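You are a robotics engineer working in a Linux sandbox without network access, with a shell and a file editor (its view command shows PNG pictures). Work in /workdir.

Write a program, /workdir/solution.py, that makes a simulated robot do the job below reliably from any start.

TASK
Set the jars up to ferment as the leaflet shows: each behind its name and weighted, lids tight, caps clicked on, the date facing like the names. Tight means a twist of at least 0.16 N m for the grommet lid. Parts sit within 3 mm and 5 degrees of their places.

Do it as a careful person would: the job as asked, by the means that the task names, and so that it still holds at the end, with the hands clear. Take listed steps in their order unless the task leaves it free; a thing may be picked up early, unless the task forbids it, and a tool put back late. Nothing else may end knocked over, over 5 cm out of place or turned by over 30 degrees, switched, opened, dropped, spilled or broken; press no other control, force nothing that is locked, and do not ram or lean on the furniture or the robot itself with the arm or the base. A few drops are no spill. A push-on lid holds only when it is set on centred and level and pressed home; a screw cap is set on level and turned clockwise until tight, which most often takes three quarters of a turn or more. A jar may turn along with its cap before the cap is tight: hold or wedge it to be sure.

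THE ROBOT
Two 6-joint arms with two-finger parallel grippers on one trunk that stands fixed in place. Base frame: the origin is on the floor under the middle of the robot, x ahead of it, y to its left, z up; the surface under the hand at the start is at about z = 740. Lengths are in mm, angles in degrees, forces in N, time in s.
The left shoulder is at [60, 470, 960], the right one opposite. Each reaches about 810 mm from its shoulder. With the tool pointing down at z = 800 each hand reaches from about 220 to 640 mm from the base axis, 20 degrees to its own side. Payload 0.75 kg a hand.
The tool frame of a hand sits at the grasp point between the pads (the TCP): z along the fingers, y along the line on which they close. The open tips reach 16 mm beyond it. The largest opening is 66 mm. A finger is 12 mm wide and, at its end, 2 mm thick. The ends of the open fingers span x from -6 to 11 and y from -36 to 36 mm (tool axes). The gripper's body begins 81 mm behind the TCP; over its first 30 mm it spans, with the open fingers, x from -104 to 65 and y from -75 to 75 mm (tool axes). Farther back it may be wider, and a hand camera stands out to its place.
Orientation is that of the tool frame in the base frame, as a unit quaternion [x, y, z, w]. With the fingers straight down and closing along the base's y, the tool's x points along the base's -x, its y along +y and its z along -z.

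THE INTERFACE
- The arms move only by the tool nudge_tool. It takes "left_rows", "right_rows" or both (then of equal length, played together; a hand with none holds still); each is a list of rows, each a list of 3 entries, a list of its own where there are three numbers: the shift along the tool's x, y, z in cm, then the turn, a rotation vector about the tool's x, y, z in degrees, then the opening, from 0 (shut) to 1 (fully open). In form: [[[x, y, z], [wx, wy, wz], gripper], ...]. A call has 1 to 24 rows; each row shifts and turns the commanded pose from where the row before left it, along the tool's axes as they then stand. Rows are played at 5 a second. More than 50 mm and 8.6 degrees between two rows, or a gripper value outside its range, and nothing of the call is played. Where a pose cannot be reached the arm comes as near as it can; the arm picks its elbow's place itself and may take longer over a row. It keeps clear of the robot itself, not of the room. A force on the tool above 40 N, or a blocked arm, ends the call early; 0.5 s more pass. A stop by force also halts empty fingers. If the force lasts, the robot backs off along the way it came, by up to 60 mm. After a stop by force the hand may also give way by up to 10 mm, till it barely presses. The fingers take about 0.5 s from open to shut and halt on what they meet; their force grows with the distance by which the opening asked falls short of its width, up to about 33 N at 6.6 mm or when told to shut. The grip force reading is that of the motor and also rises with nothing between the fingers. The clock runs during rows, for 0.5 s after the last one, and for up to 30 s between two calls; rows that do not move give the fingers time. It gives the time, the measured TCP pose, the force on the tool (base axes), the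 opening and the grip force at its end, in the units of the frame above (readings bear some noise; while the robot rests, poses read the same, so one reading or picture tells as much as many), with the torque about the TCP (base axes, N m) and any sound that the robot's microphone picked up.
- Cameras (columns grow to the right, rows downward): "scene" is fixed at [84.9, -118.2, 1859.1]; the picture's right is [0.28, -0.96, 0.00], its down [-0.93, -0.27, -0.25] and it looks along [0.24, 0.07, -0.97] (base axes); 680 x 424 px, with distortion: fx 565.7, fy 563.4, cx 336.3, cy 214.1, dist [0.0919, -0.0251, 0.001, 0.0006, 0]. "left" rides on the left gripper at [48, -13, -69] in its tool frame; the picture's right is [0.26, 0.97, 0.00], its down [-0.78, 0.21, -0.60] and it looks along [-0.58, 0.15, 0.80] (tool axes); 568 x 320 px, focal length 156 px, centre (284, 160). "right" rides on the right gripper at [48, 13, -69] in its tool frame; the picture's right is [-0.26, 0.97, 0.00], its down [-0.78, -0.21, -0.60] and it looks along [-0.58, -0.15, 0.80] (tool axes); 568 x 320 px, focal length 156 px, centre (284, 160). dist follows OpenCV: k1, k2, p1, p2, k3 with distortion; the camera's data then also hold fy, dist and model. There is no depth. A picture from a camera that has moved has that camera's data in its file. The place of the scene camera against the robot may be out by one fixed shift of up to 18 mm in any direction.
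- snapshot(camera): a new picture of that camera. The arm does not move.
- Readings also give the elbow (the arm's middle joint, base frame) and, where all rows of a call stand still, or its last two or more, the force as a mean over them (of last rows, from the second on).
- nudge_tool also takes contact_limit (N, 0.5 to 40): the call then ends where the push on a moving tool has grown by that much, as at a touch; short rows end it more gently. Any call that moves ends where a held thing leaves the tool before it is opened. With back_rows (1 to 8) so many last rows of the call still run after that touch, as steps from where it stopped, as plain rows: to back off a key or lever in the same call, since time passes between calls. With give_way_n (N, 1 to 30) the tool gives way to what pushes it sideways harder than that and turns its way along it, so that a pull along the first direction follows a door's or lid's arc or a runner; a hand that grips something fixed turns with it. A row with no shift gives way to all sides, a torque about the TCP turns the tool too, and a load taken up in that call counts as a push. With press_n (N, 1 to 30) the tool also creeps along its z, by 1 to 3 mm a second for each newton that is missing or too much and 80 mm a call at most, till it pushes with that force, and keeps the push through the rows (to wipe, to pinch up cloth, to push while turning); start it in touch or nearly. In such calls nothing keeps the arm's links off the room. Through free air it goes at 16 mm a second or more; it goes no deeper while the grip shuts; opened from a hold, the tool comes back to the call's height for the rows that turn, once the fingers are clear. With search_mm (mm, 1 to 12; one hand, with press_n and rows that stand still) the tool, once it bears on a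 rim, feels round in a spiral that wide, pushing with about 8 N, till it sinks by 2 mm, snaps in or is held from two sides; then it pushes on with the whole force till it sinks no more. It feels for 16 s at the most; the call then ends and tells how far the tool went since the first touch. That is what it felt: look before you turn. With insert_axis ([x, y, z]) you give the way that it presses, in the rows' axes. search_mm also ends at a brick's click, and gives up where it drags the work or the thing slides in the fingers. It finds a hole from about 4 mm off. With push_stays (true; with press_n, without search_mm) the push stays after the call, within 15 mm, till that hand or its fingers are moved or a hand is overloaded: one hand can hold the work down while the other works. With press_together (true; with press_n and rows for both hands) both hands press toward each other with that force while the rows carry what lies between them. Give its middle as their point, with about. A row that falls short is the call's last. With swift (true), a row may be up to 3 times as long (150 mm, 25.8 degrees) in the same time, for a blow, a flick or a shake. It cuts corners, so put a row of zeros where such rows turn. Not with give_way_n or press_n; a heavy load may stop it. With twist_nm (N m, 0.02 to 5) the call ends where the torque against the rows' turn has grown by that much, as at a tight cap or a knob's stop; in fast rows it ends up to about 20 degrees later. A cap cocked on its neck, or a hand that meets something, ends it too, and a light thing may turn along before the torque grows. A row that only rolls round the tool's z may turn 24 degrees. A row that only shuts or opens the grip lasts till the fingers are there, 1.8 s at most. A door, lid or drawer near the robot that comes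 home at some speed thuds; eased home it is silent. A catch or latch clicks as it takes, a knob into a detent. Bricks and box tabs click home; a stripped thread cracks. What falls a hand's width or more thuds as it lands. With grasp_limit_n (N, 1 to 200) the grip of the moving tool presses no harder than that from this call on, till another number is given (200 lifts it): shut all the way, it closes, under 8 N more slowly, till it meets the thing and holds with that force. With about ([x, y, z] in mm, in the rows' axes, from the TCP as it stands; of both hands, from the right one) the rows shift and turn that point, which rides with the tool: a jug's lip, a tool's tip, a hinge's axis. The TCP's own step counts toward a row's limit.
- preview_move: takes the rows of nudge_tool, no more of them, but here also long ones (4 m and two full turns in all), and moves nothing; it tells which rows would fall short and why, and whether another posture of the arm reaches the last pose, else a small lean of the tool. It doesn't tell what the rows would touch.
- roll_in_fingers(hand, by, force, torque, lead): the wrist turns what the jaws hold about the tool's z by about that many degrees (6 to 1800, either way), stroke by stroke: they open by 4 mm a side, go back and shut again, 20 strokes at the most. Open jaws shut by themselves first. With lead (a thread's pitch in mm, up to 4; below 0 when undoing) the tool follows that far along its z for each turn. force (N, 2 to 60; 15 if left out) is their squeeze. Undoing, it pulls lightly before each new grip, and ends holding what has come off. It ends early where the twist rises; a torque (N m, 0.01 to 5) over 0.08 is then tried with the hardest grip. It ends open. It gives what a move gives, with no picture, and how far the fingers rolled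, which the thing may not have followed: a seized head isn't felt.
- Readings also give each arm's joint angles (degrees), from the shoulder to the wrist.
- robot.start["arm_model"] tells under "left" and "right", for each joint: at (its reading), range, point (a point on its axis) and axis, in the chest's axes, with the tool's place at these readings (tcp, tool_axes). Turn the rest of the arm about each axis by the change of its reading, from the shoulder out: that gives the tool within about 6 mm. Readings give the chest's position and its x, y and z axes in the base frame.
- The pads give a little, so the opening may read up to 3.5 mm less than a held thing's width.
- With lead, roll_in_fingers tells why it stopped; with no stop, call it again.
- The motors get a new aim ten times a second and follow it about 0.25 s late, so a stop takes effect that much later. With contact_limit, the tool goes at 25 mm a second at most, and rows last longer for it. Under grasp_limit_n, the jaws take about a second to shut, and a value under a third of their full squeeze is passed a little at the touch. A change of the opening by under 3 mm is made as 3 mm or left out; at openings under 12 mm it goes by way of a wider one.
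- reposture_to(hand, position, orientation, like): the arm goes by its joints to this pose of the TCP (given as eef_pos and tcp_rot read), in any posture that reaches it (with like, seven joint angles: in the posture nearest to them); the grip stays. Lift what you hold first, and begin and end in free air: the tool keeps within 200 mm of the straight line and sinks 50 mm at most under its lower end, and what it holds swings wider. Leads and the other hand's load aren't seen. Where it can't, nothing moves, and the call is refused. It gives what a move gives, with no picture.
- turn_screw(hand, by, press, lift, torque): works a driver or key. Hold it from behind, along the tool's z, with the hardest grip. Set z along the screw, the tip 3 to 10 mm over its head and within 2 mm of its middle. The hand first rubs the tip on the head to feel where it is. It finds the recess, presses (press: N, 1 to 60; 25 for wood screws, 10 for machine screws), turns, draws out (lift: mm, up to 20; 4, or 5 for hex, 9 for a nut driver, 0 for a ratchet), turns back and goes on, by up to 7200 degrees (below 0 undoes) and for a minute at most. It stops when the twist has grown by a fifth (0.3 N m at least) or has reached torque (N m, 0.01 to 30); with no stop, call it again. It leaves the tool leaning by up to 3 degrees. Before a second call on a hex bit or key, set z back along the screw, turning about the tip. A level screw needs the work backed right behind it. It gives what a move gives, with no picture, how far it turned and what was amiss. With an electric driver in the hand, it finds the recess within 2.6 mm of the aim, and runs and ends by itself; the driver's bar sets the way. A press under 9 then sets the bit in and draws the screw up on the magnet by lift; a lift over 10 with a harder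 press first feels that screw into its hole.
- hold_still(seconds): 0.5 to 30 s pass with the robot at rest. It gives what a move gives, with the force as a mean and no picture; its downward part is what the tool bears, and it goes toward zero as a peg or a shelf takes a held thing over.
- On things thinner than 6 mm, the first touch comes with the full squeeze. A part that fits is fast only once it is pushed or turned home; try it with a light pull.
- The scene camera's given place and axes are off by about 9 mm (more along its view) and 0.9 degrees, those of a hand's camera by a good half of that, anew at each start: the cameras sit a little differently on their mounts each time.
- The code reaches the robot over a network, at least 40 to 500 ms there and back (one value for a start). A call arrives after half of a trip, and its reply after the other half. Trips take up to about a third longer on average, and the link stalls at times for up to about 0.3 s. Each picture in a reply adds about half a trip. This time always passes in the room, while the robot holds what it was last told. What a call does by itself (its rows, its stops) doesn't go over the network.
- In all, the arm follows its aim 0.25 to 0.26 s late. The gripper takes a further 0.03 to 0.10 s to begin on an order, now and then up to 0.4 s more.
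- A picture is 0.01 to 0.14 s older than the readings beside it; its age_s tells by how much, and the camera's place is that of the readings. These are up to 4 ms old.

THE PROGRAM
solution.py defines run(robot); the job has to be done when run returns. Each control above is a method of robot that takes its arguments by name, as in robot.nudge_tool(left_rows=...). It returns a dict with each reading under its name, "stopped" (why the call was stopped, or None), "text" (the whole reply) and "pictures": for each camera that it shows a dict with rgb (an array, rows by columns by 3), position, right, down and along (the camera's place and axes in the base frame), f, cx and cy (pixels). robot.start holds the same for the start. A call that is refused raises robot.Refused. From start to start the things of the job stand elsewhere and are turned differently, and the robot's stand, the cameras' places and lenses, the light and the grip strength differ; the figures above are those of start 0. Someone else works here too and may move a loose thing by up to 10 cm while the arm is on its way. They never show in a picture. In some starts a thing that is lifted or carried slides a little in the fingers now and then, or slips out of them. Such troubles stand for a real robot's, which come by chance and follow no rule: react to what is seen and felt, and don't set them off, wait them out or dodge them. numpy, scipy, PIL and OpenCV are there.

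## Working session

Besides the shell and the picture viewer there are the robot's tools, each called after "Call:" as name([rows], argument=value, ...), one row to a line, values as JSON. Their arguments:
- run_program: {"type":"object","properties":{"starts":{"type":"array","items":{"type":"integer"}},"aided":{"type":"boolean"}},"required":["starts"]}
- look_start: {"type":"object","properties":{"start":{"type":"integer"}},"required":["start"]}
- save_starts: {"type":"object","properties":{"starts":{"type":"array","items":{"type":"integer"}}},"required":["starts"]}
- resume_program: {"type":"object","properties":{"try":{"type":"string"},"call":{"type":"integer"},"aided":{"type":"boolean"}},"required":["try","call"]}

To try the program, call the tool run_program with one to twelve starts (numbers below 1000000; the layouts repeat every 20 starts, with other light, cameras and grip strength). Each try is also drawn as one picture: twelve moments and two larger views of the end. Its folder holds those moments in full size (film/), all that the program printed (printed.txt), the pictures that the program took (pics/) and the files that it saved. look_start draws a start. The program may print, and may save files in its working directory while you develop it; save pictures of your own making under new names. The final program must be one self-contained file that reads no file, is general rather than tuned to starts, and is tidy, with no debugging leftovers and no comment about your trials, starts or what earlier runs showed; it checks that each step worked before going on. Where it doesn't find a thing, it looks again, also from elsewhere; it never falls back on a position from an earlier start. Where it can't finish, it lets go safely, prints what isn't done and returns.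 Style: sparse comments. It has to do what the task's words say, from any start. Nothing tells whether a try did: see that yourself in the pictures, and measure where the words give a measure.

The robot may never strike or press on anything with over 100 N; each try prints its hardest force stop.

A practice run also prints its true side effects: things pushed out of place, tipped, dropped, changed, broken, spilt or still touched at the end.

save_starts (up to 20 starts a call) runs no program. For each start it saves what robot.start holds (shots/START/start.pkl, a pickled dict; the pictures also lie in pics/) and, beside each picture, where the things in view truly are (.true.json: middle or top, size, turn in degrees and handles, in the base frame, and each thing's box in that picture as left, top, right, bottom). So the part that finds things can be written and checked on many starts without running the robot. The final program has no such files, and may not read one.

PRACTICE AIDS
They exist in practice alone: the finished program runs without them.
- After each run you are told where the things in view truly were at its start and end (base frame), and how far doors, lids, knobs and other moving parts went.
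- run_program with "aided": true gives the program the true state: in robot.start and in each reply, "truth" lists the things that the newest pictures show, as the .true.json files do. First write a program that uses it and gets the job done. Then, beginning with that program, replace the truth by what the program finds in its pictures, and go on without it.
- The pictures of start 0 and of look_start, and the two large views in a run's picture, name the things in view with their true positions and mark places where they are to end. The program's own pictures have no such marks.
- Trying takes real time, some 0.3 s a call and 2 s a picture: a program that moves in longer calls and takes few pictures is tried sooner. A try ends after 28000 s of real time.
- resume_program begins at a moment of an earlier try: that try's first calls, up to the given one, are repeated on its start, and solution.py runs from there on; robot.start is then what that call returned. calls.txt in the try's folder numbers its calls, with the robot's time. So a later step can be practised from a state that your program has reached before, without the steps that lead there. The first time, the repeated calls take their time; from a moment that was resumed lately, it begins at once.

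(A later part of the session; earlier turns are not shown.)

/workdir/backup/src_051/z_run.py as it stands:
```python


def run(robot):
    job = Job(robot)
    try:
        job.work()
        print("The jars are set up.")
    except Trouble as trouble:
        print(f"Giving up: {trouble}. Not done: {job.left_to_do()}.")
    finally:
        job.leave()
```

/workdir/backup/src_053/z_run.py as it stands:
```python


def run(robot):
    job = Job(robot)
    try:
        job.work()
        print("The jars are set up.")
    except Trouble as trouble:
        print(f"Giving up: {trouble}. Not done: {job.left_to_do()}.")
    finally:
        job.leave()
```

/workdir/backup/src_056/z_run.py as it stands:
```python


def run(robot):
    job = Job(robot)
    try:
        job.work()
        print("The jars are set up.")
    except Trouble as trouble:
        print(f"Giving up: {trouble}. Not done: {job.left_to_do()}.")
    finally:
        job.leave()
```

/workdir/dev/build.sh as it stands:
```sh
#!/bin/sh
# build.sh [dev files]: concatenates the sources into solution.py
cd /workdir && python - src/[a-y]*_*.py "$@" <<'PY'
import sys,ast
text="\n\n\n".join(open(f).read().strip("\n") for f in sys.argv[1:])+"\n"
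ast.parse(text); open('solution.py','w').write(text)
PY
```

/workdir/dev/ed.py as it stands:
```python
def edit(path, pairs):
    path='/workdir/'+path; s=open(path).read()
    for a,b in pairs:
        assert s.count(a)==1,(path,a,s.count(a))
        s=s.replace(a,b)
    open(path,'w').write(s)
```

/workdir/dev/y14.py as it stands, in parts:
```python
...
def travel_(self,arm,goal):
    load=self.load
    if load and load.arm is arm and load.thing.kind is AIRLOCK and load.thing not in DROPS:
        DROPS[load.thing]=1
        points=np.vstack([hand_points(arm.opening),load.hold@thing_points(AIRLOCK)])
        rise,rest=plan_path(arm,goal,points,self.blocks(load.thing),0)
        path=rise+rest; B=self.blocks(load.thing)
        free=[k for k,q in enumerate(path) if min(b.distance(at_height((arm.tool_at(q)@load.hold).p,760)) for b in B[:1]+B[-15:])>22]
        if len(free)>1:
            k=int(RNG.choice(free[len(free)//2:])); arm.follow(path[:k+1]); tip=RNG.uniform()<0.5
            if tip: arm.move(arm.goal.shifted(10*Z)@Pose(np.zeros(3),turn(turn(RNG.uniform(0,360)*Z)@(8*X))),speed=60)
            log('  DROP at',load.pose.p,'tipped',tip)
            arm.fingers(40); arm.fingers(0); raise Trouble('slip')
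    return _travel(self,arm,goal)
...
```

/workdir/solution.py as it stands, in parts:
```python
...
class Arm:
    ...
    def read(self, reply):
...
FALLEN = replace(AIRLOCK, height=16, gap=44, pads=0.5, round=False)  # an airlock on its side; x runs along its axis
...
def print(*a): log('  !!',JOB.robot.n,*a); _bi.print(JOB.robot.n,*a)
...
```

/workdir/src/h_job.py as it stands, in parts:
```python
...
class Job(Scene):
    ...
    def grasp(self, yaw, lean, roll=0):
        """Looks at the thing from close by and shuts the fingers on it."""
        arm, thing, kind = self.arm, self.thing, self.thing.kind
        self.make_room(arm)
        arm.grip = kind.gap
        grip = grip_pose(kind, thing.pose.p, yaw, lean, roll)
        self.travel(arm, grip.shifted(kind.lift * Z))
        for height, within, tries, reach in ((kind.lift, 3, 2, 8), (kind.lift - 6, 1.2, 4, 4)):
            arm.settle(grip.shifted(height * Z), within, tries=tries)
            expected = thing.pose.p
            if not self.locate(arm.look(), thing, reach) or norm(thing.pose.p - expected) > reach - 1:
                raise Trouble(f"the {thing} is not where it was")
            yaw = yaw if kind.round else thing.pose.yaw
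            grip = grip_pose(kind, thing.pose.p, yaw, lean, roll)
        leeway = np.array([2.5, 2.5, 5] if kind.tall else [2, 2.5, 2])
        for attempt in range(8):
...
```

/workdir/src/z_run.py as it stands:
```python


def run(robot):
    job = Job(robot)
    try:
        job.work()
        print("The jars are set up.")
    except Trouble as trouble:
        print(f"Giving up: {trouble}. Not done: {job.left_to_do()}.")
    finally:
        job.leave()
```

```bash
cd /workdir && python - <<'E'
exec(open('/workdir/dev/ed.py').read())
edit('src/h_job.py',[("(kind.lift - 6, 1.2, 4, 4)):","(kind.lift - 6, 1.2, 4, 7 if kind is FALLEN else 4)):")])
s=open('dev/y14.py').read()
s=s.replace("for b in B[:1]+B[-15:])>22]","for b in B[:1])>22]").replace("free[len(free)//2:]","free").replace("RNG.uniform()<0.5","RNG.uniform()<0.3")
open('dev/y14.py','w').write(s)
E
awk 'length>120{print FILENAME": "FNR}' src/*.py; dev/build.sh dev/rec.py dev/y1.py dev/y14.py && python -c "import ast;ast.parse(open('solution.py').read())"
```

```text
(no output)
```

Call:
run_program(starts=[260,262,267,269,273,276], aided=true)

```text
start 260: the program ran to its end; ended at 1448 s after 992 calls; force stops 0; side effects: none; picture: runs/057_start260/film.png
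truly, at the start (base frame, mm): chili jar middle [435.0, 335.0, 804.0], turned -90.0 degrees; glass weight middle [290.0, 420.0, 765.0], turned -90.0 degrees; airlock middle [455.0, -170.0, 791.0], turned -90.0 degrees; mustard green jar middle [435.0, 245.0, 804.0], turned -90.0 degrees; glass weight middle [290.0, 340.0, 765.0], turned -90.0 degrees; airlock middle [455.0, -240.0, 791.0], turned -90.0 degrees; carrot jar middle [435.0, 425.0, 804.0], turned -90.0 degrees; glass weight middle [290.0, 260.0, 765.0], turned -90.0 degrees; airlock middle [455.0, -310.0, 791.0], turned -90.0 degrees; date slate middle [350.0, -205.0, 789.0], turned -90.0 degrees; grommet lid middle [432.0, 149.0, 767.0], turned -7.0 degrees; dust cap middle [255.0, -170.0, 760.0], turned -90.0 degrees; grommet lid middle [431.0, 39.0, 767.0], turned 125.0 degrees; dust cap middle [255.0, -245.0, 760.0], turned -90.0 degrees; grommet lid middle [454.0, -97.0, 767.0], turned -113.0 degrees; dust cap middle [252.0, -350.0, 760.0], turned 67.0 degrees
truly, at the end (base frame, mm): chili jar middle [299.0, 150.0, 814.0], turned 173.0 degrees; airlock middle [299.0, 150.0, 898.0], turned -69.0 degrees; mustard green jar middle [299.0, 50.0, 814.0], turned -117.0 degrees; airlock middle [299.0, 50.0, 898.0], turned -42.0 degrees; carrot jar middle [300.0, -48.0, 814.0], turned 161.0 degrees; airlock middle [300.0, -49.0, 898.0], turned 151.0 degrees; date slate middle [344.0, 1.0, 799.0], turned -90.0 degrees; grommet lid middle [299.0, 50.0, 866.0], turned -57.0 degrees; dust cap middle [255.0, -170.0, 760.0], turned -90.0 degrees; grommet lid middle [300.0, -48.0, 866.0], turned 27.0 degrees; dust cap middle [255.0, -245.0, 760.0], turned -90.0 degrees; grommet lid middle [299.0, 150.0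, 866.0], turned -54.0 degrees; dust cap middle [252.0, -350.0, 760.0], turned 67.0 degrees; fermenting set leaflet middle [652.0, -288.0, 873.0], turned -90.0 degrees
513 slip.
567 slip.
623 slip.
908 the airlock did not go into its seat.

start 262: the program ran to its end; ended at 1242 s after 886 calls; force stops 0; side effects: none; picture: runs/057_start262/film.png
truly, at the start (base frame, mm): chili jar middle [499.0, 194.0, 804.0], turned -155.0 degrees; glass weight middle [340.0, 270.0, 765.0], turned -90.0 degrees; airlock middle [505.0, -320.0, 791.0], turned -90.0 degrees; mustard green jar middle [485.0, 95.0, 804.0], turned -90.0 degrees; glass weight middle [340.0, 190.0, 765.0], turned -90.0 degrees; airlock middle [505.0, -390.0, 791.0], turned -90.0 degrees; carrot jar middle [485.0, 275.0, 804.0], turned -90.0 degrees; glass weight middle [340.0, 110.0, 765.0], turned -90.0 degrees; airlock middle [505.0, -460.0, 791.0], turned -90.0 degrees; date slate middle [400.0, -355.0, 789.0], turned -90.0 degrees; grommet lid middle [495.0, 0.0, 767.0], turned -90.0 degrees; dust cap middle [310.0, -309.0, 760.0], turned 31.0 degrees; grommet lid middle [508.0, -98.0, 767.0], turned -15.0 degrees; dust cap middle [305.0, -395.0, 760.0], turned -90.0 degrees; grommet lid middle [480.0, -214.0, 767.0], turned -41.0 degrees; dust cap middle [305.0, -470.0, 760.0], turned -90.0 degrees
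truly, at the end (base frame, mm): chili jar middle [348.0, -2.0, 814.0], turned -176.0 degrees; airlock middle [348.0, -2.0, 898.0], turned -45.0 degrees; mustard green jar middle [347.0, -101.0, 814.0], turned -170.0 degrees; airlock middle [347.0, -102.0, 898.0], turned -40.0 degrees; carrot jar middle [347.0, -202.0, 814.0], turned 91.0 degrees; glass weight middle [348.0, -202.0, 851.0], turned 117.0 degrees; airlock middle [347.0, -201.0, 898.0], turned -58.0 degrees; date slate middle [392.0, -151.0, 799.0], turned -90.0 degrees; grommet lid middle [348.0, -2.0, 866.0], turned -141.0 degrees; dust cap middle [310.0, -309.0, 760.0], turned 31.0 degrees; grommet lid middle [347.0, -101.0, 866.0], turned -108.0 degrees; dust cap middle [305.0, -395.0, 760.0], turned -90.0 degrees; grommet lid middle [347.0, -202.0, 866.0], turned 178.0 degrees; dust cap middle [305.0, -470.0, 760.0], turned -90.0 degrees
586 slip.
660 the airlock was not found.
747 slip.
828 slip.
842 the airlock is not where it was.

start 267: the program ran to its end; ended at 1597 s after 876 calls; force stops 0; side effects: none; picture: runs/057_start267/film.png
truly, at the start (base frame, mm): chili jar middle [435.0, 235.0, 804.0], turned -90.0 degrees; glass weight middle [290.0, 320.0, 765.0], turned -90.0 degrees; airlock middle [455.0, -270.0, 791.0], turned -90.0 degrees; mustard green jar middle [425.0, 126.0, 804.0], turned 99.0 degrees; glass weight middle [290.0, 240.0, 765.0], turned -90.0 degrees; airlock middle [455.0, -340.0, 791.0], turned -90.0 degrees; carrot jar middle [435.0, 325.0, 804.0], turned -90.0 degrees; glass weight middle [290.0, 160.0, 765.0], turned -90.0 degrees; airlock middle [455.0, -410.0, 791.0], turned -90.0 degrees; date slate middle [350.0,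 -305.0, 789.0], turned -90.0 degrees; grommet lid middle [445.0, 33.0, 767.0], turned -44.0 degrees; dust cap middle [255.0, -270.0, 760.0], turned -90.0 degrees; grommet lid middle [453.0, -98.0, 767.0], turned 157.0 degrees; dust cap middle [255.0, -345.0, 760.0], turned -90.0 degrees; grommet lid middle [433.0, -197.0, 767.0], turned 140.0 degrees; dust cap middle [255.0, -420.0, 760.0], turned -90.0 degrees
truly, at the end (base frame, mm): chili jar middle [300.0, 49.0, 814.0], turned -138.0 degrees; glass weight middle [299.0, 48.0, 851.0], turned -138.0 degrees; airlock middle [300.0, 49.0, 898.0], turned 138.0 degrees; mustard green jar middle [300.0, -50.0, 814.0], turned -55.0 degrees; airlock middle [300.0, -50.0, 898.0], turned -123.0 degrees; carrot jar middle [300.0, -150.0, 814.0], turned -138.0 degrees; glass weight middle [300.0, -149.0, 851.0], turned -139.0 degrees; airlock middle [300.0, -150.0, 898.0], turned 150.0 degrees; date slate middle [344.0, -101.0, 799.0], turned -90.0 degrees; grommet lid middle [300.0, 49.0, 866.0], turned -86.0 degrees; dust cap middle [255.0, -270.0, 760.0], turned -90.0 degrees; grommet lid middle [300.0, -50.0, 866.0], turned 21.0 degrees; dust cap middle [255.0, -345.0, 760.0], turned -90.0 degrees; grommet lid middle [300.0, -150.0, 866.0], turned 84.0 degrees; dust cap middle [255.0, -420.0, 760.0], turned -90.0 degrees; fermenting set leaflet middle [663.0, -281.0, 873.0], turned -82.0 degrees
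554 slip.
589 the airlock is not where it was.
614 the airlock is not where it was.
700 slip.
711 no arm can pick the airlock up.
817 slip.

start 269: the program ran to its end; ended at 1217 s after 851 calls; force stops 0; side effects: none; picture: runs/057_start269/film.png
truly, at the start (base frame, mm): chili jar middle [535.0, 135.0, 804.0], turned -90.0 degrees; glass weight middle [390.0, 220.0, 765.0], turned -90.0 degrees; airlock middle [555.0, -370.0, 791.0], turned -90.0 degrees; mustard green jar middle [535.0, 45.0, 804.0], turned -90.0 degrees; glass weight middle [390.0, 140.0, 765.0], turned -90.0 degrees; airlock middle [555.0, -440.0, 791.0], turned -90.0 degrees; carrot jar middle [530.0, 245.0, 804.0], turned -97.0 degrees; glass weight middle [390.0, 60.0, 765.0], turned -90.0 degrees; airlock middle [555.0, -510.0, 791.0], turned -90.0 degrees; date slate middle [450.0, -405.0, 789.0], turned -90.0 degrees; grommet lid middle [538.0, -61.0, 767.0], turned -121.0 degrees; dust cap middle [355.0, -370.0, 760.0], turned -90.0 degrees; grommet lid middle [545.0, -150.0, 767.0], turned -90.0 degrees; dust cap middle [355.0, -445.0, 760.0], turned -90.0 degrees; grommet lid middle [545.0, -250.0, 767.0], turned -90.0 degrees; dust cap middle [355.0, -551.0, 760.0], turned -13.0 degrees
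truly, at the end (base frame, mm): chili jar middle [400.0, -51.0, 814.0], turned -132.0 degrees; glass weight middle [400.0, -50.0, 851.0], turned -128.0 degrees; airlock middle [400.0, -50.0, 898.0], turned -73.0 degrees; mustard green jar middle [400.0, -151.0, 814.0], turned -122.0 degrees; glass weight middle [401.0, -154.0, 851.0], turned -136.0 degrees; airlock middle [400.0, -151.0, 898.0], turned 131.0 degrees; carrot jar middle [400.0, -251.0, 814.0], turned 98.0 degrees; airlock middle [400.0, -251.0, 898.0], turned -51.0 degrees; date slate middle [444.0, -201.0, 799.0], turned -90.0 degrees; grommet lid middle [400.0, -51.0, 866.0], turned -147.0 degrees; dust cap middle [355.0, -370.0, 760.0], turned -90.0 degrees; grommet lid middle [400.0, -151.0, 866.0], turned -114.0 degrees; dust cap middle [355.0, -445.0, 760.0], turned -90.0 degrees; grommet lid middle [400.0, -251.0, 866.0], turned 139.0 degrees; dust cap middle [355.0, -551.0, 760.0], turned -13.0 degrees; jar caddy middle [407.0, -151.0, 772.0], turned -90.0 degrees
261 the weight is not where it was.
655 slip.
709 slip.
724 the airlock is not where it was.
811 slip.

start 273: the program ran to its end; ended at 1177 s after 829 calls; force stops 0; side effects: none; picture: runs/057_start273/film.png
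truly, at the start (base frame, mm): chili jar middle [535.0, 335.0, 804.0], turned -90.0 degrees; glass weight middle [390.0, 406.0, 765.0], turned 55.0 degrees; airlock middle [555.0, -170.0, 791.0], turned -90.0 degrees; mustard green jar middle [535.0, 245.0, 804.0], turned -90.0 degrees; glass weight middle [390.0, 340.0, 765.0], turned -90.0 degrees; airlock middle [555.0, -240.0, 791.0], turned -90.0 degrees; carrot jar middle [535.0, 425.0, 804.0], turned -90.0 degrees; glass weight middle [405.0, 241.0, 765.0], turned 20.0 degrees; airlock middle [555.0, -310.0, 791.0], turned -90.0 degrees; date slate middle [450.0, -205.0, 789.0], turned -90.0 degrees; grommet lid middle [525.0, 131.0, 767.0], turned 32.0 degrees; dust cap middle [355.0, -170.0, 760.0], turned -90.0 degrees; grommet lid middle [536.0, 38.0, 767.0], turned 103.0 degrees; dust cap middle [355.0, -245.0, 760.0], turned -90.0 degrees; grommet lid middle [545.0, -50.0, 767.0], turned -90.0 degrees; dust cap middle [355.0, -320.0, 760.0], turned -90.0 degrees
truly, at the end (base frame, mm): chili jar middle [399.0, 150.0, 814.0], turned -140.0 degrees; glass weight middle [397.0, 151.0, 851.0], turned 0.0 degrees; airlock middle [399.0, 149.0, 898.0], turned -5.0 degrees; mustard green jar middle [400.0, 50.0, 814.0], turned -122.0 degrees; glass weight middle [400.0, 50.0, 851.0], turned -140.0 degrees; airlock middle [399.0, 50.0, 898.0], turned -71.0 degrees; carrot jar middle [401.0, -50.0, 814.0], turned -125.0 degrees; glass weight middle [399.0, -48.0, 851.0], turned -2.0 degrees; airlock middle [487.0, -215.0, 770.0], turned -167.0 degrees; grommet lid middle [399.0, 150.0, 866.0], turned -9.0 degrees; dust cap middle [355.0, -170.0, 760.0], turned -90.0 degrees; grommet lid middle [400.0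, 50.0, 866.0], turned 70.0 degrees; dust cap middle [355.0, -245.0, 760.0], turned -90.0 degrees; grommet lid middle [401.0, -50.0, 866.0], turned -124.0 degrees; dust cap middle [355.0, -320.0, 760.0], turned -90.0 degrees
595 slip.
685 slip.
742 slip.
753 no arm can pick the airlock up.
764 no arm can pick the airlock up.
775 no arm can pick the airlock up.
795 no arm can pick the airlock up.
806 no arm can pick the airlock up.
817 no arm can pick the airlock up.
828 no arm can pick the airlock up.
828 FAILED Trouble('the airlock could not be fitted')

start 276: the program ran to its end; ended at 1196 s after 770 calls; force stops 0; side effects: none; picture: runs/057_start276/film.png
truly, at the start (base frame, mm): chili jar middle [435.0, 185.0, 804.0], turned -90.0 degrees; glass weight middle [290.0, 270.0, 765.0], turned -90.0 degrees; airlock middle [455.0, -320.0, 791.0], turned -90.0 degrees; mustard green jar middle [435.0, 95.0, 804.0], turned -90.0 degrees; glass weight middle [290.0, 190.0, 765.0], turned -90.0 degrees; airlock middle [455.0, -390.0, 791.0], turned -90.0 degrees; carrot jar middle [435.0, 275.0, 804.0], turned -90.0 degrees; glass weight middle [290.0, 110.0, 765.0], turned -90.0 degrees; airlock middle [455.0, -460.0, 791.0], turned -90.0 degrees; date slate middle [350.0, -355.0, 789.0], turned -90.0 degrees; grommet lid middle [463.0, -19.0, 767.0], turned -128.0 degrees; dust cap middle [255.0, -320.0, 760.0], turned -90.0 degrees; grommet lid middle [462.0, -149.0, 767.0], turned -54.0 degrees; dust cap middle [255.0, -395.0, 760.0], turned -90.0 degrees; grommet lid middle [448.0, -253.0, 767.0], turned -28.0 degrees; dust cap middle [258.0, -486.0, 760.0], turned 45.0 degrees
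truly, at the end (base frame, mm): chili jar middle [301.0, -1.0, 814.0], turned -129.0 degrees; glass weight middle [299.0, -1.0, 851.0], turned -123.0 degrees; airlock middle [301.0, -2.0, 898.0], turned -56.0 degrees; mustard green jar middle [299.0, -102.0, 814.0], turned -151.0 degrees; glass weight middle [297.0, -102.0, 851.0], turned -160.0 degrees; airlock middle [530.0, -397.0, 756.0], turned 149.0 degrees; carrot jar middle [300.0, -202.0, 814.0], turned 139.0 degrees; glass weight middle [299.0, -202.0, 851.0], turned 22.0 degrees; airlock middle [455.0, -460.0, 791.0], turned -90.0 degrees; date slate middle [344.0, -152.0, 799.0], turned -90.0 degrees; grommet lid middle [301.0, -1.0, 866.0], turned -144.0 degrees; dust cap middle [255.0, -320.0, 760.0], turned -90.0 degrees; grommet lid middle [299.0, -102.0, 866.0], turned -92.0 degrees; dust cap middle [255.0, -395.0, 760.0], turned -90.0 degrees; grommet lid middle [300.0, -202.0, 866.0], turned 132.0 degrees; dust cap middle [258.0, -486.0, 760.0], turned 45.0 degrees
446 the lid is not where it was.
627 slip.
683 slip.
703 no arm can pick the airlock up.
714 no arm can pick the airlock up.
725 no arm can pick the airlock up.
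736 no arm can pick the airlock up.
747 no arm can pick the airlock up.
758 no arm can pick the airlock up.
769 no arm can pick the airlock up.
769 FAILED Trouble('the airlock could not be fitted')
```

```bash
cd /workdir && dev/build.sh src/z_run.py && cp solution.py backup/solution_058.py && rm -rf backup/src_058 && cp -r src backup/src_058 && wc -l solution.py && awk 'length>120' solution.py; grep -n "#" solution.py | sed 's/.*#/#/' ; grep -n "open(\|truth\|pickle\|import \|print(" solution.py; python - <<'E'
import ast,builtins,re
src=open('/workdir/solution.py').read(); t=ast.parse(src)
defs=set(); 
for n in ast.walk(t):
    if isinstance(n,(ast.FunctionDef,ast.ClassDef)): defs.add(n.name)
for n in t.body:
    if isinstance(n,ast.Assign):
        for x in ast.walk(n.targets[0]):
            if isinstance(x,ast.Name): defs.add(x.id)
    if isinstance(n,(ast.Import,ast.ImportFrom)):
        for a in n.names: defs.add(a.asname or a.name)
print('unused',[d for d in defs if len(re.findall(r'\b'+d+r'\b',src))<2 and not d.startswith('__')])
stored={n.id for n in ast.walk(t) if isinstance(n,ast.Name) and isinstance(n.ctx,ast.Store)}|{a.arg for n in ast.walk(t) if isinstance(n,ast.arguments) for a in n.args+n.kwonlyargs+[x for x in (n.vararg,n.kwarg) if x]}|{h.name for h in ast.walk(t) if isinstance(h,ast.ExceptHandler)}
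print('undefined',{n.id for n in ast.walk(t) if isinstance(n,ast.Name)}-stored-defs-set(dir(builtins)))
exec(src)
E
```

```text
1786 solution.py
# degrees per N m
# degrees per N m
# degrees
# degrees that the joints usually fall short besides
# degrees, enough to set every joint sliding
# of the summed rows from the robot's aim
# the fingers' opening when they hold it
# their opening round it
# the height at which they take it
# frees it from its stand
# the most that the hand leans to fit it
# the height of its foot when it is set in
# how far it has gone in by then
# the most that it is taken to tip in the fingers
# an airlock that stands on the bare mat
# an airlock on its side; x runs along its axis
# the airlock's own frame in that of a fallen one
# of the middle of its foot
# the pocket that a jar belongs in
# a bright rim over a light patch on the dark stand
# how far the hand swings a fallen airlock up on the way
# how far to the side it comes from for one
# outward and sideways
# in the tool's frame
# the fingers' opening once it hangs by its top
# where it came down without going in
# how far from its aim it tends to come down
# it rests on the rim, which tells how far it sticks out
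# mat or stand's top
# each search looks from somewhere else
# a bare airlock has much the same outline
# degrees that the wrist turns to either side
# those at work
# where the thing last stood on the mat
# from here the lid hides the jar, which its pocket keeps in place
# once level, it comes off without taking along what it is cocked on
2:from contextlib import suppress
3:from dataclasses import dataclass, field, replace
4:from itertools import chain, combinations, cycle, product
6:import cv2
7:import numpy as np
8:from scipy.optimize import least_squares, minimize
9:from scipy.spatial.transform import Rotation
1750:                print(f"{trouble}.")
1782:        print("The jars are set up.")
1784:        print(f"Giving up: {trouble}. Not done: {job.left_to_do()}.")
unused []
undefined set()
```

Call:
run_program(starts=[1080,1081,1084,1085,1087,1089,1091,1093,1094,1095,1096,1098])

```text
start 1080: the program ran to its end; ended at 798 s after 505 calls; force stops 0; side effects: none; picture: runs/058_start1080/film.png
truly, at the start (base frame, mm): chili jar middle [435.0, 335.0, 804.0], turned -90.0 degrees; glass weight middle [290.0, 420.0, 765.0], turned -90.0 degrees; airlock middle [455.0, -170.0, 791.0], turned -90.0 degrees; mustard green jar middle [435.0, 245.0, 804.0], turned -90.0 degrees; glass weight middle [290.0, 340.0, 765.0], turned -90.0 degrees; airlock middle [455.0, -240.0, 791.0], turned -90.0 degrees; carrot jar middle [435.0, 425.0, 804.0], turned -90.0 degrees; glass weight middle [290.0, 260.0, 765.0], turned -90.0 degrees; airlock middle [455.0, -310.0, 791.0], turned -90.0 degrees; date slate middle [350.0, -205.0, 789.0], turned -90.0 degrees; grommet lid middle [432.0, 149.0, 767.0], turned -7.0 degrees; dust cap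 middle [255.0, -170.0, 760.0], turned -90.0 degrees; grommet lid middle [431.0, 39.0, 767.0], turned 125.0 degrees; dust cap middle [255.0, -245.0, 760.0], turned -90.0 degrees; grommet lid middle [454.0, -97.0, 767.0], turned -113.0 degrees; dust cap middle [252.0, -350.0, 760.0], turned 67.0 degrees
truly, at the end (base frame, mm): chili jar middle [435.0, 335.0, 804.0], turned -90.0 degrees; glass weight middle [290.0, 420.0, 765.0], turned -90.0 degrees; airlock middle [455.0, -170.0, 791.0], turned -90.0 degrees; mustard green jar middle [451.0, 3.0, 782.0], turned -45.0 degrees; glass weight middle [290.0, 340.0, 765.0], turned -90.0 degrees; airlock middle [455.0, -240.0, 791.0], turned -90.0 degrees; carrot jar middle [299.0, -49.0, 814.0], turned -141.0 degrees; glass weight middle [290.0, 260.0, 765.0], turned -90.0 degrees; airlock middle [455.0, -310.0, 791.0], turned -90.0 degrees; date slate middle [345.0, -1.0, 799.0], turned -90.0 degrees; grommet lid middle [473.0, 152.0, 767.0], turned 10.0 degrees; dust cap middle [255.0, -170.0, 760.0], turned -90.0 degrees; grommet lid middle [479.0, -47.0, 767.0], turned 120.0 degrees; dust cap middle [255.0, -245.0, 760.0], turned -90.0 degrees; grommet lid middle [454.0, -97.0, 767.0], turned -113.0 degrees; dust cap middle [252.0, -350.0, 760.0], turned 67.0 degrees
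stopped in row 7 (left hand): the held thing left the tool; the commanded pose is now the measured one.
the jar was not found.
the jar was not found.
the jar was not found.
the jar was not found.
the jar was not found.
the jar was not found.
the jar was not found.
Giving up: the jar could not be fitted. Not done: jar (middle pocket), jar (left pocket), weight (right pocket), weight (middle pocket), weight (left pocket), lid (right pocket), lid (middle pocket), lid (left pocket), airlock (left pocket), airlock (middle pocket), airlock (right pocket), cap (left pocket), cap (middle pocket), cap (right pocket).

start 1081: the program ran to its end; ended at 1081 s after 770 calls; force stops 0; side effects: none; picture: runs/058_start1081/film.png
truly, at the start (base frame, mm): chili jar middle [485.0, 185.0, 804.0], turned -90.0 degrees; glass weight middle [340.0, 270.0, 765.0], turned -90.0 degrees; airlock middle [505.0, -320.0, 791.0], turned -90.0 degrees; mustard green jar middle [485.0, 95.0, 804.0], turned -90.0 degrees; glass weight middle [340.0, 190.0, 765.0], turned -90.0 degrees; airlock middle [505.0, -390.0, 791.0], turned -90.0 degrees; carrot jar middle [485.0, 275.0, 804.0], turned -90.0 degrees; glass weight middle [340.0, 110.0, 765.0], turned -90.0 degrees; airlock middle [505.0, -460.0, 791.0], turned -90.0 degrees; date slate middle [400.0, -355.0, 789.0], turned -90.0 degrees; grommet lid middle [495.0, 0.0, 767.0], turned -90.0 degrees; dust cap middle [305.0, -320.0, 760.0], turned -90.0 degrees; grommet lid middle [514.0, -83.0, 767.0], turned -2.0 degrees; dust cap middle [305.0, -395.0, 760.0], turned -90.0 degrees; grommet lid middle [497.0, -223.0, 767.0], turned -27.0 degrees; dust cap middle [305.0, -470.0, 760.0], turned -90.0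 degrees
truly, at the end (base frame, mm): chili jar middle [349.0, -2.0, 814.0], turned -141.0 degrees; glass weight middle [350.0, 0.0, 851.0], turned -140.0 degrees; airlock middle [349.0, -2.0, 898.0], turned -38.0 degrees; mustard green jar middle [350.0, -102.0, 814.0], turned -106.0 degrees; glass weight middle [347.0, -100.0, 851.0], turned -148.0 degrees; airlock middle [350.0, -101.0, 898.0], turned -89.0 degrees; carrot jar middle [350.0, -201.0, 814.0], turned -160.0 degrees; glass weight middle [350.0, -201.0, 851.0], turned -92.0 degrees; airlock middle [350.0, -201.0, 898.0], turned -48.0 degrees; date slate middle [394.0, -152.0, 799.0], turned -90.0 degrees; grommet lid middle [349.0, -2.0, 866.0], turned -141.0 degrees; dust cap middle [349.0, -2.0, 930.0], turned -63.0 degrees; grommet lid middle [350.0, -102.0, 866.0], turned -32.0 degrees; dust cap middle [350.0, -101.0, 930.0], turned -55.0 degrees; grommet lid middle [350.0, -201.0, 866.0], turned -71.0 degrees; dust cap middle [350.0, -201.0, 930.0], turned -48.0 degrees
The jars are set up.

start 1084: the program ran to its end; ended at 1201 s after 845 calls; force stops 0; side effects: none; picture: runs/058_start1084/film.png
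truly, at the start (base frame, mm): chili jar middle [535.0, 235.0, 804.0], turned -90.0 degrees; glass weight middle [390.0, 320.0, 765.0], turned -90.0 degrees; airlock middle [555.0, -270.0, 791.0], turned -90.0 degrees; mustard green jar middle [532.0, 128.0, 804.0], turned 71.0 degrees; glass weight middle [390.0, 240.0, 765.0], turned -90.0 degrees; airlock middle [555.0, -340.0, 791.0], turned -90.0 degrees; carrot jar middle [535.0, 325.0, 804.0], turned -90.0 degrees; glass weight middle [390.0, 160.0, 765.0], turned -90.0 degrees; airlock middle [555.0, -410.0, 791.0], turned -90.0 degrees; date slate middle [450.0, -305.0, 789.0], turned -90.0 degrees; grommet lid middle [545.0, 50.0, 767.0], turned -90.0 degrees; dust cap middle [364.0, -282.0, 760.0], turned -18.0 degrees; grommet lid middle [545.0, -50.0, 767.0], turned -90.0 degrees; dust cap middle [355.0, -345.0, 760.0], turned -90.0 degrees; grommet lid middle [545.0, -150.0, 767.0], turned -90.0 degrees; dust cap middle [355.0, -420.0, 760.0], turned -90.0 degrees
truly, at the end (base frame, mm): chili jar middle [400.0, 49.0, 814.0], turned -126.0 degrees; glass weight middle [400.0, 51.0, 851.0], turned -129.0 degrees; airlock middle [400.0, 50.0, 898.0], turned -43.0 degrees; mustard green jar middle [401.0, -50.0, 814.0], turned 24.0 degrees; glass weight middle [400.0, -48.0, 851.0], turned -138.0 degrees; airlock middle [401.0, -49.0, 898.0], turned -83.0 degrees; carrot jar middle [400.0, -150.0, 814.0], turned -169.0 degrees; glass weight middle [399.0, -148.0, 851.0], turned -67.0 degrees; airlock middle [400.0, -150.0, 898.0], turned -61.0 degrees; date slate middle [445.0, -100.0, 799.0], turned -90.0 degrees; grommet lid middle [400.0, 49.0, 866.0], turned -134.0 degrees; dust cap middle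 [400.0, 50.0, 930.0], turned -22.0 degrees; grommet lid middle [401.0, -50.0, 866.0], turned -90.0 degrees; dust cap middle [401.0, -49.0, 930.0], turned -62.0 degrees; grommet lid middle [400.0, -150.0, 866.0], turned -139.0 degrees; dust cap middle [400.0, -150.0, 930.0], turned -57.0 degrees
the jar is not where it was.
The jars are set up.

start 1085: the program ran to its end; ended at 1149 s after 704 calls; force stops 0; side effects: none; picture: runs/058_start1085/film.png
truly, at the start (base frame, mm): chili jar middle [453.0, 297.0, 804.0], turned 73.0 degrees; glass weight middle [283.0, 386.0, 765.0], turned 152.0 degrees; airlock middle [455.0, -220.0, 791.0], turned -90.0 degrees; mustard green jar middle [435.0, 195.0, 804.0], turned -90.0 degrees; glass weight middle [287.0, 276.0, 765.0], turned 8.0 degrees; airlock middle [455.0, -290.0, 791.0], turned -90.0 degrees; carrot jar middle [435.0, 375.0, 804.0], turned -90.0 degrees; glass weight middle [290.0, 210.0, 765.0], turned -90.0 degrees; airlock middle [455.0, -360.0, 791.0], turned -90.0 degrees; date slate middle [350.0, -255.0, 789.0], turned -90.0 degrees; grommet lid middle [445.0, 100.0, 767.0], turned -90.0 degrees; dust cap middle [255.0, -220.0, 760.0], turned -90.0 degrees; grommet lid middle [426.0, 17.0, 767.0], turned 10.0 degrees; dust cap middle [255.0, -295.0, 760.0], turned -90.0 degrees; grommet lid middle [445.0, -100.0, 767.0], turned -90.0 degrees; dust cap middle [265.0, -401.0, 760.0], turned -78.0 degrees
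truly, at the end (base frame, mm): chili jar middle [299.0, 100.0, 814.0], turned 14.0 degrees; glass weight middle [299.0, 100.0, 851.0], turned 89.0 degrees; airlock middle [299.0, 100.0, 898.0], turned -28.0 degrees; mustard green jar middle [299.0, 0.0, 814.0], turned -166.0 degrees; airlock middle [299.0, 0.0, 898.0], turned -81.0 degrees; carrot jar middle [300.0, -99.0, 814.0], turned 140.0 degrees; glass weight middle [299.0, -99.0, 851.0], turned -171.0 degrees; airlock middle [300.0, -99.0, 898.0], turned -80.0 degrees; grommet lid middle [299.0, 100.0, 866.0], turned -142.0 degrees; dust cap middle [299.0, 100.0, 930.0], turned -122.0 degrees; grommet lid middle [299.0, 0.0, 866.0], turned -64.0 degrees; dust cap middle [299.0, 0.0, 930.0], turned -114.0 degrees; grommet lid middle [300.0, -99.0, 866.0], turned -158.0 degrees; dust cap middle [300.0, -99.0, 930.0], turned -41.0 degrees
The jars are set up.

start 1087: the program ran to its end; ended at 1349 s after 763 calls; force stops 0; side effects: none; picture: runs/058_start1087/film.png
truly, at the start (base frame, mm): chili jar middle [435.0, 235.0, 804.0], turned -90.0 degrees; glass weight middle [290.0, 320.0, 765.0], turned -90.0 degrees; airlock middle [455.0, -270.0, 791.0], turned -90.0 degrees; mustard green jar middle [425.0, 126.0, 804.0], turned 99.0 degrees; glass weight middle [290.0, 240.0, 765.0], turned -90.0 degrees; airlock middle [455.0, -340.0, 791.0], turned -90.0 degrees; carrot jar middle [435.0, 325.0, 804.0], turned -90.0 degrees; glass weight middle [290.0, 160.0, 765.0], turned -90.0 degrees; airlock middle [455.0, -410.0, 791.0], turned -90.0 degrees; date slate middle [350.0, -305.0, 789.0], turned -90.0 degrees; grommet lid middle [445.0, 33.0, 767.0], turned -44.0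 degrees; dust cap middle [255.0, -270.0, 760.0], turned -90.0 degrees; grommet lid middle [453.0, -98.0, 767.0], turned 157.0 degrees; dust cap middle [255.0, -345.0, 760.0], turned -90.0 degrees; grommet lid middle [433.0, -197.0, 767.0], turned 140.0 degrees; dust cap middle [255.0, -420.0, 760.0], turned -90.0 degrees
truly, at the end (base frame, mm): chili jar middle [299.0, 50.0, 814.0], turned -126.0 degrees; glass weight middle [298.0, 52.0, 851.0], turned -126.0 degrees; airlock middle [299.0, 50.0, 898.0], turned -68.0 degrees; mustard green jar middle [300.0, -50.0, 814.0], turned 80.0 degrees; airlock middle [300.0, -50.0, 898.0], turned -78.0 degrees; carrot jar middle [300.0, -151.0, 814.0], turned -128.0 degrees; glass weight middle [300.0, -151.0, 851.0], turned -135.0 degrees; airlock middle [300.0, -151.0, 898.0], turned -48.0 degrees; date slate middle [344.0, -101.0, 799.0], turned -90.0 degrees; grommet lid middle [299.0, 50.0, 866.0], turned -86.0 degrees; dust cap middle [299.0, 50.0, 930.0], turned -146.0 degrees; grommet lid middle [300.0, -50.0, 866.0], turned 140.0 degrees; dust cap middle [300.0, -50.0, 930.0], turned -63.0 degrees; grommet lid middle [300.0, -151.0, 866.0], turned 83.0 degrees; dust cap middle [300.0, -151.0, 930.0], turned -51.0 degrees; fermenting set leaflet middle [663.0, -281.0, 873.0], turned -82.0 degrees
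the jar is not where it was.
The jars are set up.

start 1089: the program ran to its end; ended at 1192 s after 771 calls; force stops 0; side effects: none; picture: runs/058_start1089/film.png
truly, at the start (base frame, mm): chili jar middle [535.0, 135.0, 804.0], turned -90.0 degrees; glass weight middle [390.0, 220.0, 765.0], turned -90.0 degrees; airlock middle [555.0, -370.0, 791.0], turned -90.0 degrees; mustard green jar middle [535.0, 45.0, 804.0], turned -90.0 degrees; glass weight middle [390.0, 140.0, 765.0], turned -90.0 degrees; airlock middle [555.0, -440.0, 791.0], turned -90.0 degrees; carrot jar middle [530.0, 245.0, 804.0], turned -97.0 degrees; glass weight middle [390.0, 60.0, 765.0], turned -90.0 degrees; airlock middle [555.0, -510.0, 791.0], turned -90.0 degrees; date slate middle [450.0, -405.0, 789.0], turned -90.0 degrees; grommet lid middle [538.0, -61.0, 767.0], turned -121.0 degrees; dust cap middle [355.0, -370.0, 760.0], turned -90.0 degrees; grommet lid middle [545.0, -150.0, 767.0], turned -90.0 degrees; dust cap middle [355.0, -445.0, 760.0], turned -90.0 degrees; grommet lid middle [545.0, -250.0, 767.0], turned -90.0 degrees; dust cap middle [355.0, -551.0, 760.0], turned -13.0 degrees
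truly, at the end (base frame, mm): chili jar middle [400.0, -51.0, 814.0], turned -126.0 degrees; glass weight middle [398.0, -51.0, 851.0], turned -120.0 degrees; airlock middle [400.0, -51.0, 898.0], turned -95.0 degrees; mustard green jar middle [400.0, -152.0, 814.0], turned -138.0 degrees; glass weight middle [399.0, -151.0, 851.0], turned -150.0 degrees; airlock middle [400.0, -152.0, 898.0], turned -50.0 degrees; carrot jar middle [400.0, -251.0, 814.0], turned 178.0 degrees; glass weight middle [401.0, -252.0, 851.0], turned -133.0 degrees; airlock middle [400.0, -252.0, 898.0], turned -52.0 degrees; grommet lid middle [400.0, -51.0, 866.0], turned -145.0 degrees; grommet lid middle [400.0, -152.0, 866.0], turned -109.0 degrees; dust cap middle [400.0, -152.0, 930.0], turned -51.0 degrees; grommet lid middle [400.0, -251.0, 866.0], turned -131.0 degrees; dust cap middle [400.0, -252.0, 930.0], turned 37.0 degrees; jar caddy middle [407.0, -151.0, 772.0], turned -90.0 degrees; fermenting board middle [450.0, -150.0, 756.0], turned -90.0 degrees
The jars are set up.

start 1091: the program ran to its end; ended at 1076 s after 762 calls; force stops 0; side effects: none; picture: runs/058_start1091/film.png
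truly, at the start (base frame, mm): chili jar middle [435.0, 335.0, 804.0], turned -90.0 degrees; glass weight middle [290.0, 420.0, 765.0], turned -90.0 degrees; airlock middle [455.0, -170.0, 791.0], turned -90.0 degrees; mustard green jar middle [435.0, 245.0, 804.0], turned -90.0 degrees; glass weight middle [290.0, 340.0, 765.0], turned -90.0 degrees; airlock middle [455.0, -240.0, 791.0], turned -90.0 degrees; carrot jar middle [439.0, 413.0, 804.0], turned -2.0 degrees; glass weight middle [290.0, 260.0, 765.0], turned -90.0 degrees; airlock middle [455.0, -310.0, 791.0], turned -90.0 degrees; date slate middle [350.0, -205.0, 789.0], turned -90.0 degrees; grommet lid middle [462.0, 131.0, 767.0], turned -57.0 degrees; dust cap middle [255.0, -170.0, 760.0], turned -90.0 degrees; grommet lid middle [464.0, 39.0, 767.0], turned 114.0 degrees; dust cap middle [255.0, -245.0, 760.0], turned -90.0 degrees; grommet lid middle [445.0, -50.0, 767.0], turned -90.0 degrees; dust cap middle [257.0, -346.0, 760.0], turned 32.0 degrees
truly, at the end (base frame, mm): chili jar middle [299.0, 149.0, 814.0], turned -167.0 degrees; airlock middle [299.0, 149.0, 898.0], turned -30.0 degrees; mustard green jar middle [299.0, 50.0, 814.0], turned -103.0 degrees; airlock middle [299.0, 50.0, 898.0], turned -69.0 degrees; carrot jar middle [300.0, -50.0, 814.0], turned -62.0 degrees; airlock middle [300.0, -50.0, 898.0], turned -81.0 degrees; date slate middle [344.0, 1.0, 799.0], turned -90.0 degrees; grommet lid middle [299.0, 149.0, 866.0], turned -141.0 degrees; dust cap middle [299.0, 149.0, 930.0], turned -177.0 degrees; grommet lid middle [299.0, 50.0, 866.0], turned 65.0 degrees; dust cap middle [299.0, 50.0, 930.0], turned -121.0 degrees; grommet lid middle [300.0, -50.0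, 866.0], turned -114.0 degrees; dust cap middle [300.0, -50.0, 930.0], turned 59.0 degrees
the cap is not where it was.
The jars are set up.

start 1093: the program ran to its end; ended at 1246 s after 781 calls; force stops 0; side effects: none; picture: runs/058_start1093/film.png
truly, at the start (base frame, mm): chili jar middle [535.0, 335.0, 804.0], turned -90.0 degrees; glass weight middle [390.0, 406.0, 765.0], turned 55.0 degrees; airlock middle [555.0, -170.0, 791.0], turned -90.0 degrees; mustard green jar middle [535.0, 245.0, 804.0], turned -90.0 degrees; glass weight middle [390.0, 340.0, 765.0], turned -90.0 degrees; airlock middle [555.0, -240.0, 791.0], turned -90.0 degrees; carrot jar middle [535.0, 425.0, 804.0], turned -90.0 degrees; glass weight middle [405.0, 241.0, 765.0], turned 20.0 degrees; airlock middle [555.0, -310.0, 791.0], turned -90.0 degrees; date slate middle [450.0, -205.0, 789.0], turned -90.0 degrees; grommet lid middle [525.0, 131.0, 767.0], turned 32.0 degrees; dust cap middle [355.0, -170.0, 760.0], turned -90.0 degrees; grommet lid middle [536.0, 38.0, 767.0], turned 103.0 degrees; dust cap middle [355.0, -245.0, 760.0], turned -90.0 degrees; grommet lid middle [545.0, -50.0, 767.0], turned -90.0 degrees; dust cap middle [355.0, -320.0, 760.0], turned -90.0 degrees
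truly, at the end (base frame, mm): chili jar middle [400.0, 150.0, 814.0], turned -132.0 degrees; airlock middle [400.0, 150.0, 898.0], turned -29.0 degrees; mustard green jar middle [399.0, 49.0, 814.0], turned -119.0 degrees; airlock middle [399.0, 49.0, 898.0], turned -44.0 degrees; carrot jar middle [400.0, -49.0, 814.0], turned -114.0 degrees; glass weight middle [399.0, -47.0, 851.0], turned 3.0 degrees; airlock middle [401.0, -49.0, 898.0], turned -86.0 degrees; date slate middle [445.0, 0.0, 799.0], turned -90.0 degrees; grommet lid middle [400.0, 150.0, 866.0], turned -9.0 degrees; dust cap middle [400.0, 150.0, 930.0], turned -91.0 degrees; grommet lid middle [399.0, 49.0, 866.0], turned 72.0 degrees; dust cap middle [399.0, 49.0, 930.0], turned -85.0 degrees; grommet lid middle [400.0, -49.0, 866.0], turned -153.0 degrees; dust cap middle [401.0, -49.0, 930.0], turned -66.0 degrees
the cap is not where it was.
The jars are set up.

start 1094: the program ran to its end; ended at 1089 s after 777 calls; force stops 0; side effects: none; picture: runs/058_start1094/film.png
truly, at the start (base frame, mm): chili jar middle [435.0, 235.0, 804.0], turned -90.0 degrees; glass weight middle [290.0, 320.0, 765.0], turned -90.0 degrees; airlock middle [455.0, -270.0, 791.0], turned -90.0 degrees; mustard green jar middle [435.0, 145.0, 804.0], turned -90.0 degrees; glass weight middle [290.0, 240.0, 765.0], turned -90.0 degrees; airlock middle [455.0, -340.0, 791.0], turned -90.0 degrees; carrot jar middle [435.0, 325.0, 804.0], turned -90.0 degrees; glass weight middle [290.0, 160.0, 765.0], turned -90.0 degrees; airlock middle [455.0, -410.0, 791.0], turned -90.0 degrees; date slate middle [350.0, -305.0, 789.0], turned -90.0 degrees; grommet lid middle [445.0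, 50.0, 767.0], turned -90.0 degrees; dust cap middle [255.0, -270.0, 760.0], turned -90.0 degrees; grommet lid middle [439.0, -40.0, 767.0], turned 106.0 degrees; dust cap middle [255.0, -345.0, 760.0], turned -90.0 degrees; grommet lid middle [434.0, -171.0, 767.0], turned -67.0 degrees; dust cap middle [255.0, -420.0, 760.0], turned -90.0 degrees
truly, at the end (base frame, mm): chili jar middle [298.0, 49.0, 814.0], turned -105.0 degrees; glass weight middle [296.0, 50.0, 851.0], turned -104.0 degrees; airlock middle [298.0, 49.0, 898.0], turned -67.0 degrees; mustard green jar middle [300.0, -50.0, 814.0], turned -110.0 degrees; glass weight middle [300.0, -51.0, 851.0], turned -121.0 degrees; airlock middle [301.0, -50.0, 898.0], turned -78.0 degrees; carrot jar middle [301.0, -150.0, 814.0], turned -113.0 degrees; glass weight middle [299.0, -151.0, 851.0], turned -50.0 degrees; airlock middle [301.0, -150.0, 898.0], turned -49.0 degrees; date slate middle [344.0, -100.0, 799.0], turned -90.0 degrees; grommet lid middle [298.0, 49.0, 866.0], turned -143.0 degrees; dust cap middle [298.0, 49.0, 930.0], turned -130.0 degrees; grommet lid middle [300.0, -50.0, 866.0], turned 91.0 degrees; dust cap middle [301.0, -50.0, 930.0], turned -32.0 degrees; grommet lid middle [301.0, -150.0, 866.0], turned -97.0 degrees; dust cap middle [301.0, -150.0, 930.0], turned -36.0 degrees
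The jars are set up.

start 1095: the program ran to its end; ended at 1400 s after 828 calls; force stops 0; side effects: none; picture: runs/058_start1095/film.png
truly, at the start (base frame, mm): chili jar middle [535.0, 185.0, 804.0], turned -90.0 degrees; glass weight middle [407.0, 286.0, 765.0], turned -111.0 degrees; airlock middle [555.0, -320.0, 791.0], turned -90.0 degrees; mustard green jar middle [520.0, 105.0, 804.0], turned 105.0 degrees; glass weight middle [390.0, 190.0, 765.0], turned -90.0 degrees; airlock middle [555.0, -390.0, 791.0], turned -90.0 degrees; carrot jar middle [535.0, 275.0, 804.0], turned -90.0 degrees; glass weight middle [383.0, 91.0, 765.0], turned 147.0 degrees; airlock middle [555.0, -460.0, 791.0], turned -90.0 degrees; date slate middle [450.0, -355.0, 789.0], turned -90.0 degrees; grommet lid middle [545.0, 0.0, 767.0], turned -90.0 degrees; dust cap middle [371.0, -307.0, 760.0], turned 146.0 degrees; grommet lid middle [534.0, -79.0, 767.0], turned 8.0 degrees; dust cap middle [355.0, -395.0, 760.0], turned -90.0 degrees; grommet lid middle [550.0, -223.0, 767.0], turned 22.0 degrees; dust cap middle [363.0, -496.0, 760.0], turned -61.0 degrees
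truly, at the end (base frame, mm): chili jar middle [400.0, 0.0, 814.0], turned -140.0 degrees; glass weight middle [398.0, 1.0, 851.0], turned -166.0 degrees; airlock middle [400.0, 0.0, 898.0], turned -38.0 degrees; mustard green jar middle [400.0, -100.0, 814.0], turned 133.0 degrees; glass weight middle [401.0, -98.0, 851.0], turned -62.0 degrees; airlock middle [400.0, -99.0, 898.0], turned -96.0 degrees; carrot jar middle [400.0, -200.0, 814.0], turned 169.0 degrees; glass weight middle [400.0, -199.0, 851.0], turned 114.0 degrees; airlock middle [401.0, -200.0, 898.0], turned -53.0 degrees; grommet lid middle [400.0, 0.0, 866.0], turned -138.0 degrees; dust cap middle [400.0, 0.0, 930.0], turned 172.0 degrees; grommet lid middle [400.0, -100.0, 866.0], turned 55.0 degrees; dust cap middle [400.0, -99.0, 930.0], turned -56.0 degrees; grommet lid middle [400.0, -200.0, 866.0], turned -58.0 degrees; dust cap middle [401.0, -200.0, 930.0], turned -18.0 degrees
The jars are set up.

start 1096: the program ran to its end; ended at 1505 s after 810 calls; force stops 0; side effects: none; picture: runs/058_start1096/film.png
truly, at the start (base frame, mm): chili jar middle [435.0, 185.0, 804.0], turned -90.0 degrees; glass weight middle [290.0, 270.0, 765.0], turned -90.0 degrees; airlock middle [455.0, -320.0, 791.0], turned -90.0 degrees; mustard green jar middle [435.0, 95.0, 804.0], turned -90.0 degrees; glass weight middle [290.0, 190.0, 765.0], turned -90.0 degrees; airlock middle [455.0, -390.0, 791.0], turned -90.0 degrees; carrot jar middle [435.0, 275.0, 804.0], turned -90.0 degrees; glass weight middle [290.0, 110.0, 765.0], turned -90.0 degrees; airlock middle [455.0, -460.0, 791.0], turned -90.0 degrees; date slate middle [350.0, -355.0, 789.0], turned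 -90.0 degrees; grommet lid middle [463.0, -19.0, 767.0], turned -128.0 degrees; dust cap middle [255.0, -320.0, 760.0], turned -90.0 degrees; grommet lid middle [462.0, -149.0, 767.0], turned -54.0 degrees; dust cap middle [255.0, -395.0, 760.0], turned -90.0 degrees; grommet lid middle [448.0, -253.0, 767.0], turned -28.0 degrees; dust cap middle [258.0, -486.0, 760.0], turned 45.0 degrees
truly, at the end (base frame, mm): chili jar middle [300.0, 0.0, 814.0], turned -129.0 degrees; glass weight middle [301.0, 0.0, 851.0], turned -125.0 degrees; airlock middle [300.0, 0.0, 898.0], turned -73.0 degrees; mustard green jar middle [300.0, -100.0, 814.0], turned -124.0 degrees; glass weight middle [300.0, -101.0, 851.0], turned -133.0 degrees; airlock middle [300.0, -100.0, 898.0], turned -89.0 degrees; carrot jar middle [300.0, -201.0, 814.0], turned 154.0 degrees; glass weight middle [302.0, -201.0, 851.0], turned -133.0 degrees; airlock middle [300.0, -201.0, 898.0], turned -44.0 degrees; date slate middle [344.0, -151.0, 799.0], turned -90.0 degrees; grommet lid middle [300.0, 0.0, 866.0], turned -145.0 degrees; dust cap middle [300.0, 0.0, 930.0], turned -66.0 degrees; grommet lid middle [300.0, -100.0, 866.0], turned -95.0 degrees; dust cap middle [300.0, -100.0, 930.0], turned -54.0 degrees; grommet lid middle [300.0, -201.0, 866.0], turned 134.0 degrees; dust cap middle [300.0, -201.0, 930.0], turned 97.0 degrees
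The jars are set up.

start 1098: the program ran to its end; ended at 1112 s after 743 calls; force stops 0; side effects: none; picture: runs/058_start1098/film.png
truly, at the start (base frame, mm): chili jar middle [435.0, 235.0, 804.0], turned -90.0 degrees; glass weight middle [290.0, 320.0, 765.0], turned -90.0 degrees; airlock middle [455.0, -270.0, 791.0], turned -90.0 degrees; mustard green jar middle [441.0, 153.0, 804.0], turned -17.0 degrees; glass weight middle [290.0, 240.0, 765.0], turned -90.0 degrees; airlock middle [455.0, -340.0, 791.0], turned -90.0 degrees; carrot jar middle [435.0, 325.0, 804.0], turned -90.0 degrees; glass weight middle [290.0, 160.0, 765.0], turned -90.0 degrees; airlock middle [455.0, -410.0, 791.0], turned -90.0 degrees; date slate middle [350.0, -305.0, 789.0], turned -90.0 degrees; grommet lid middle [432.0, 63.0, 767.0], turned 104.0 degrees; dust cap middle [251.0, -255.0, 760.0], turned -30.0 degrees; grommet lid middle [458.0, -53.0, 767.0], turned -168.0 degrees; dust cap middle [255.0, -345.0, 760.0], turned -90.0 degrees; grommet lid middle [439.0, -196.0, 767.0], turned 47.0 degrees; dust cap middle [255.0, -420.0, 760.0], turned -90.0 degrees
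truly, at the end (base frame, mm): chili jar middle [300.0, 49.0, 814.0], turned -139.0 degrees; glass weight middle [298.0, 50.0, 851.0], turned -137.0 degrees; airlock middle [300.0, 49.0, 898.0], turned -66.0 degrees; mustard green jar middle [300.0, -50.0, 814.0], turned -54.0 degrees; airlock middle [300.0, -49.0, 898.0], turned -76.0 degrees; carrot jar middle [299.0, -150.0, 814.0], turned -128.0 degrees; glass weight middle [297.0, -148.0, 851.0], turned 131.0 degrees; airlock middle [299.0, -149.0, 898.0], turned -45.0 degrees; date slate middle [344.0, -101.0, 799.0], turned -90.0 degrees; grommet lid middle [300.0, 49.0, 866.0], turned 62.0 degrees; dust cap middle [300.0, 49.0, 930.0], turned -101.0 degrees; grommet lid middle [300.0, -50.0, 866.0], turned 138.0 degrees; dust cap middle [300.0, -49.0, 930.0], turned -49.0 degrees; grommet lid middle [299.0, -150.0, 866.0], turned -18.0 degrees; dust cap middle [299.0, -149.0, 930.0], turned -48.0 degrees; fermenting set leaflet middle [663.0, -284.0, 873.0], turned -82.0 degrees
the weight is not where it was.
The jars are set up.
```

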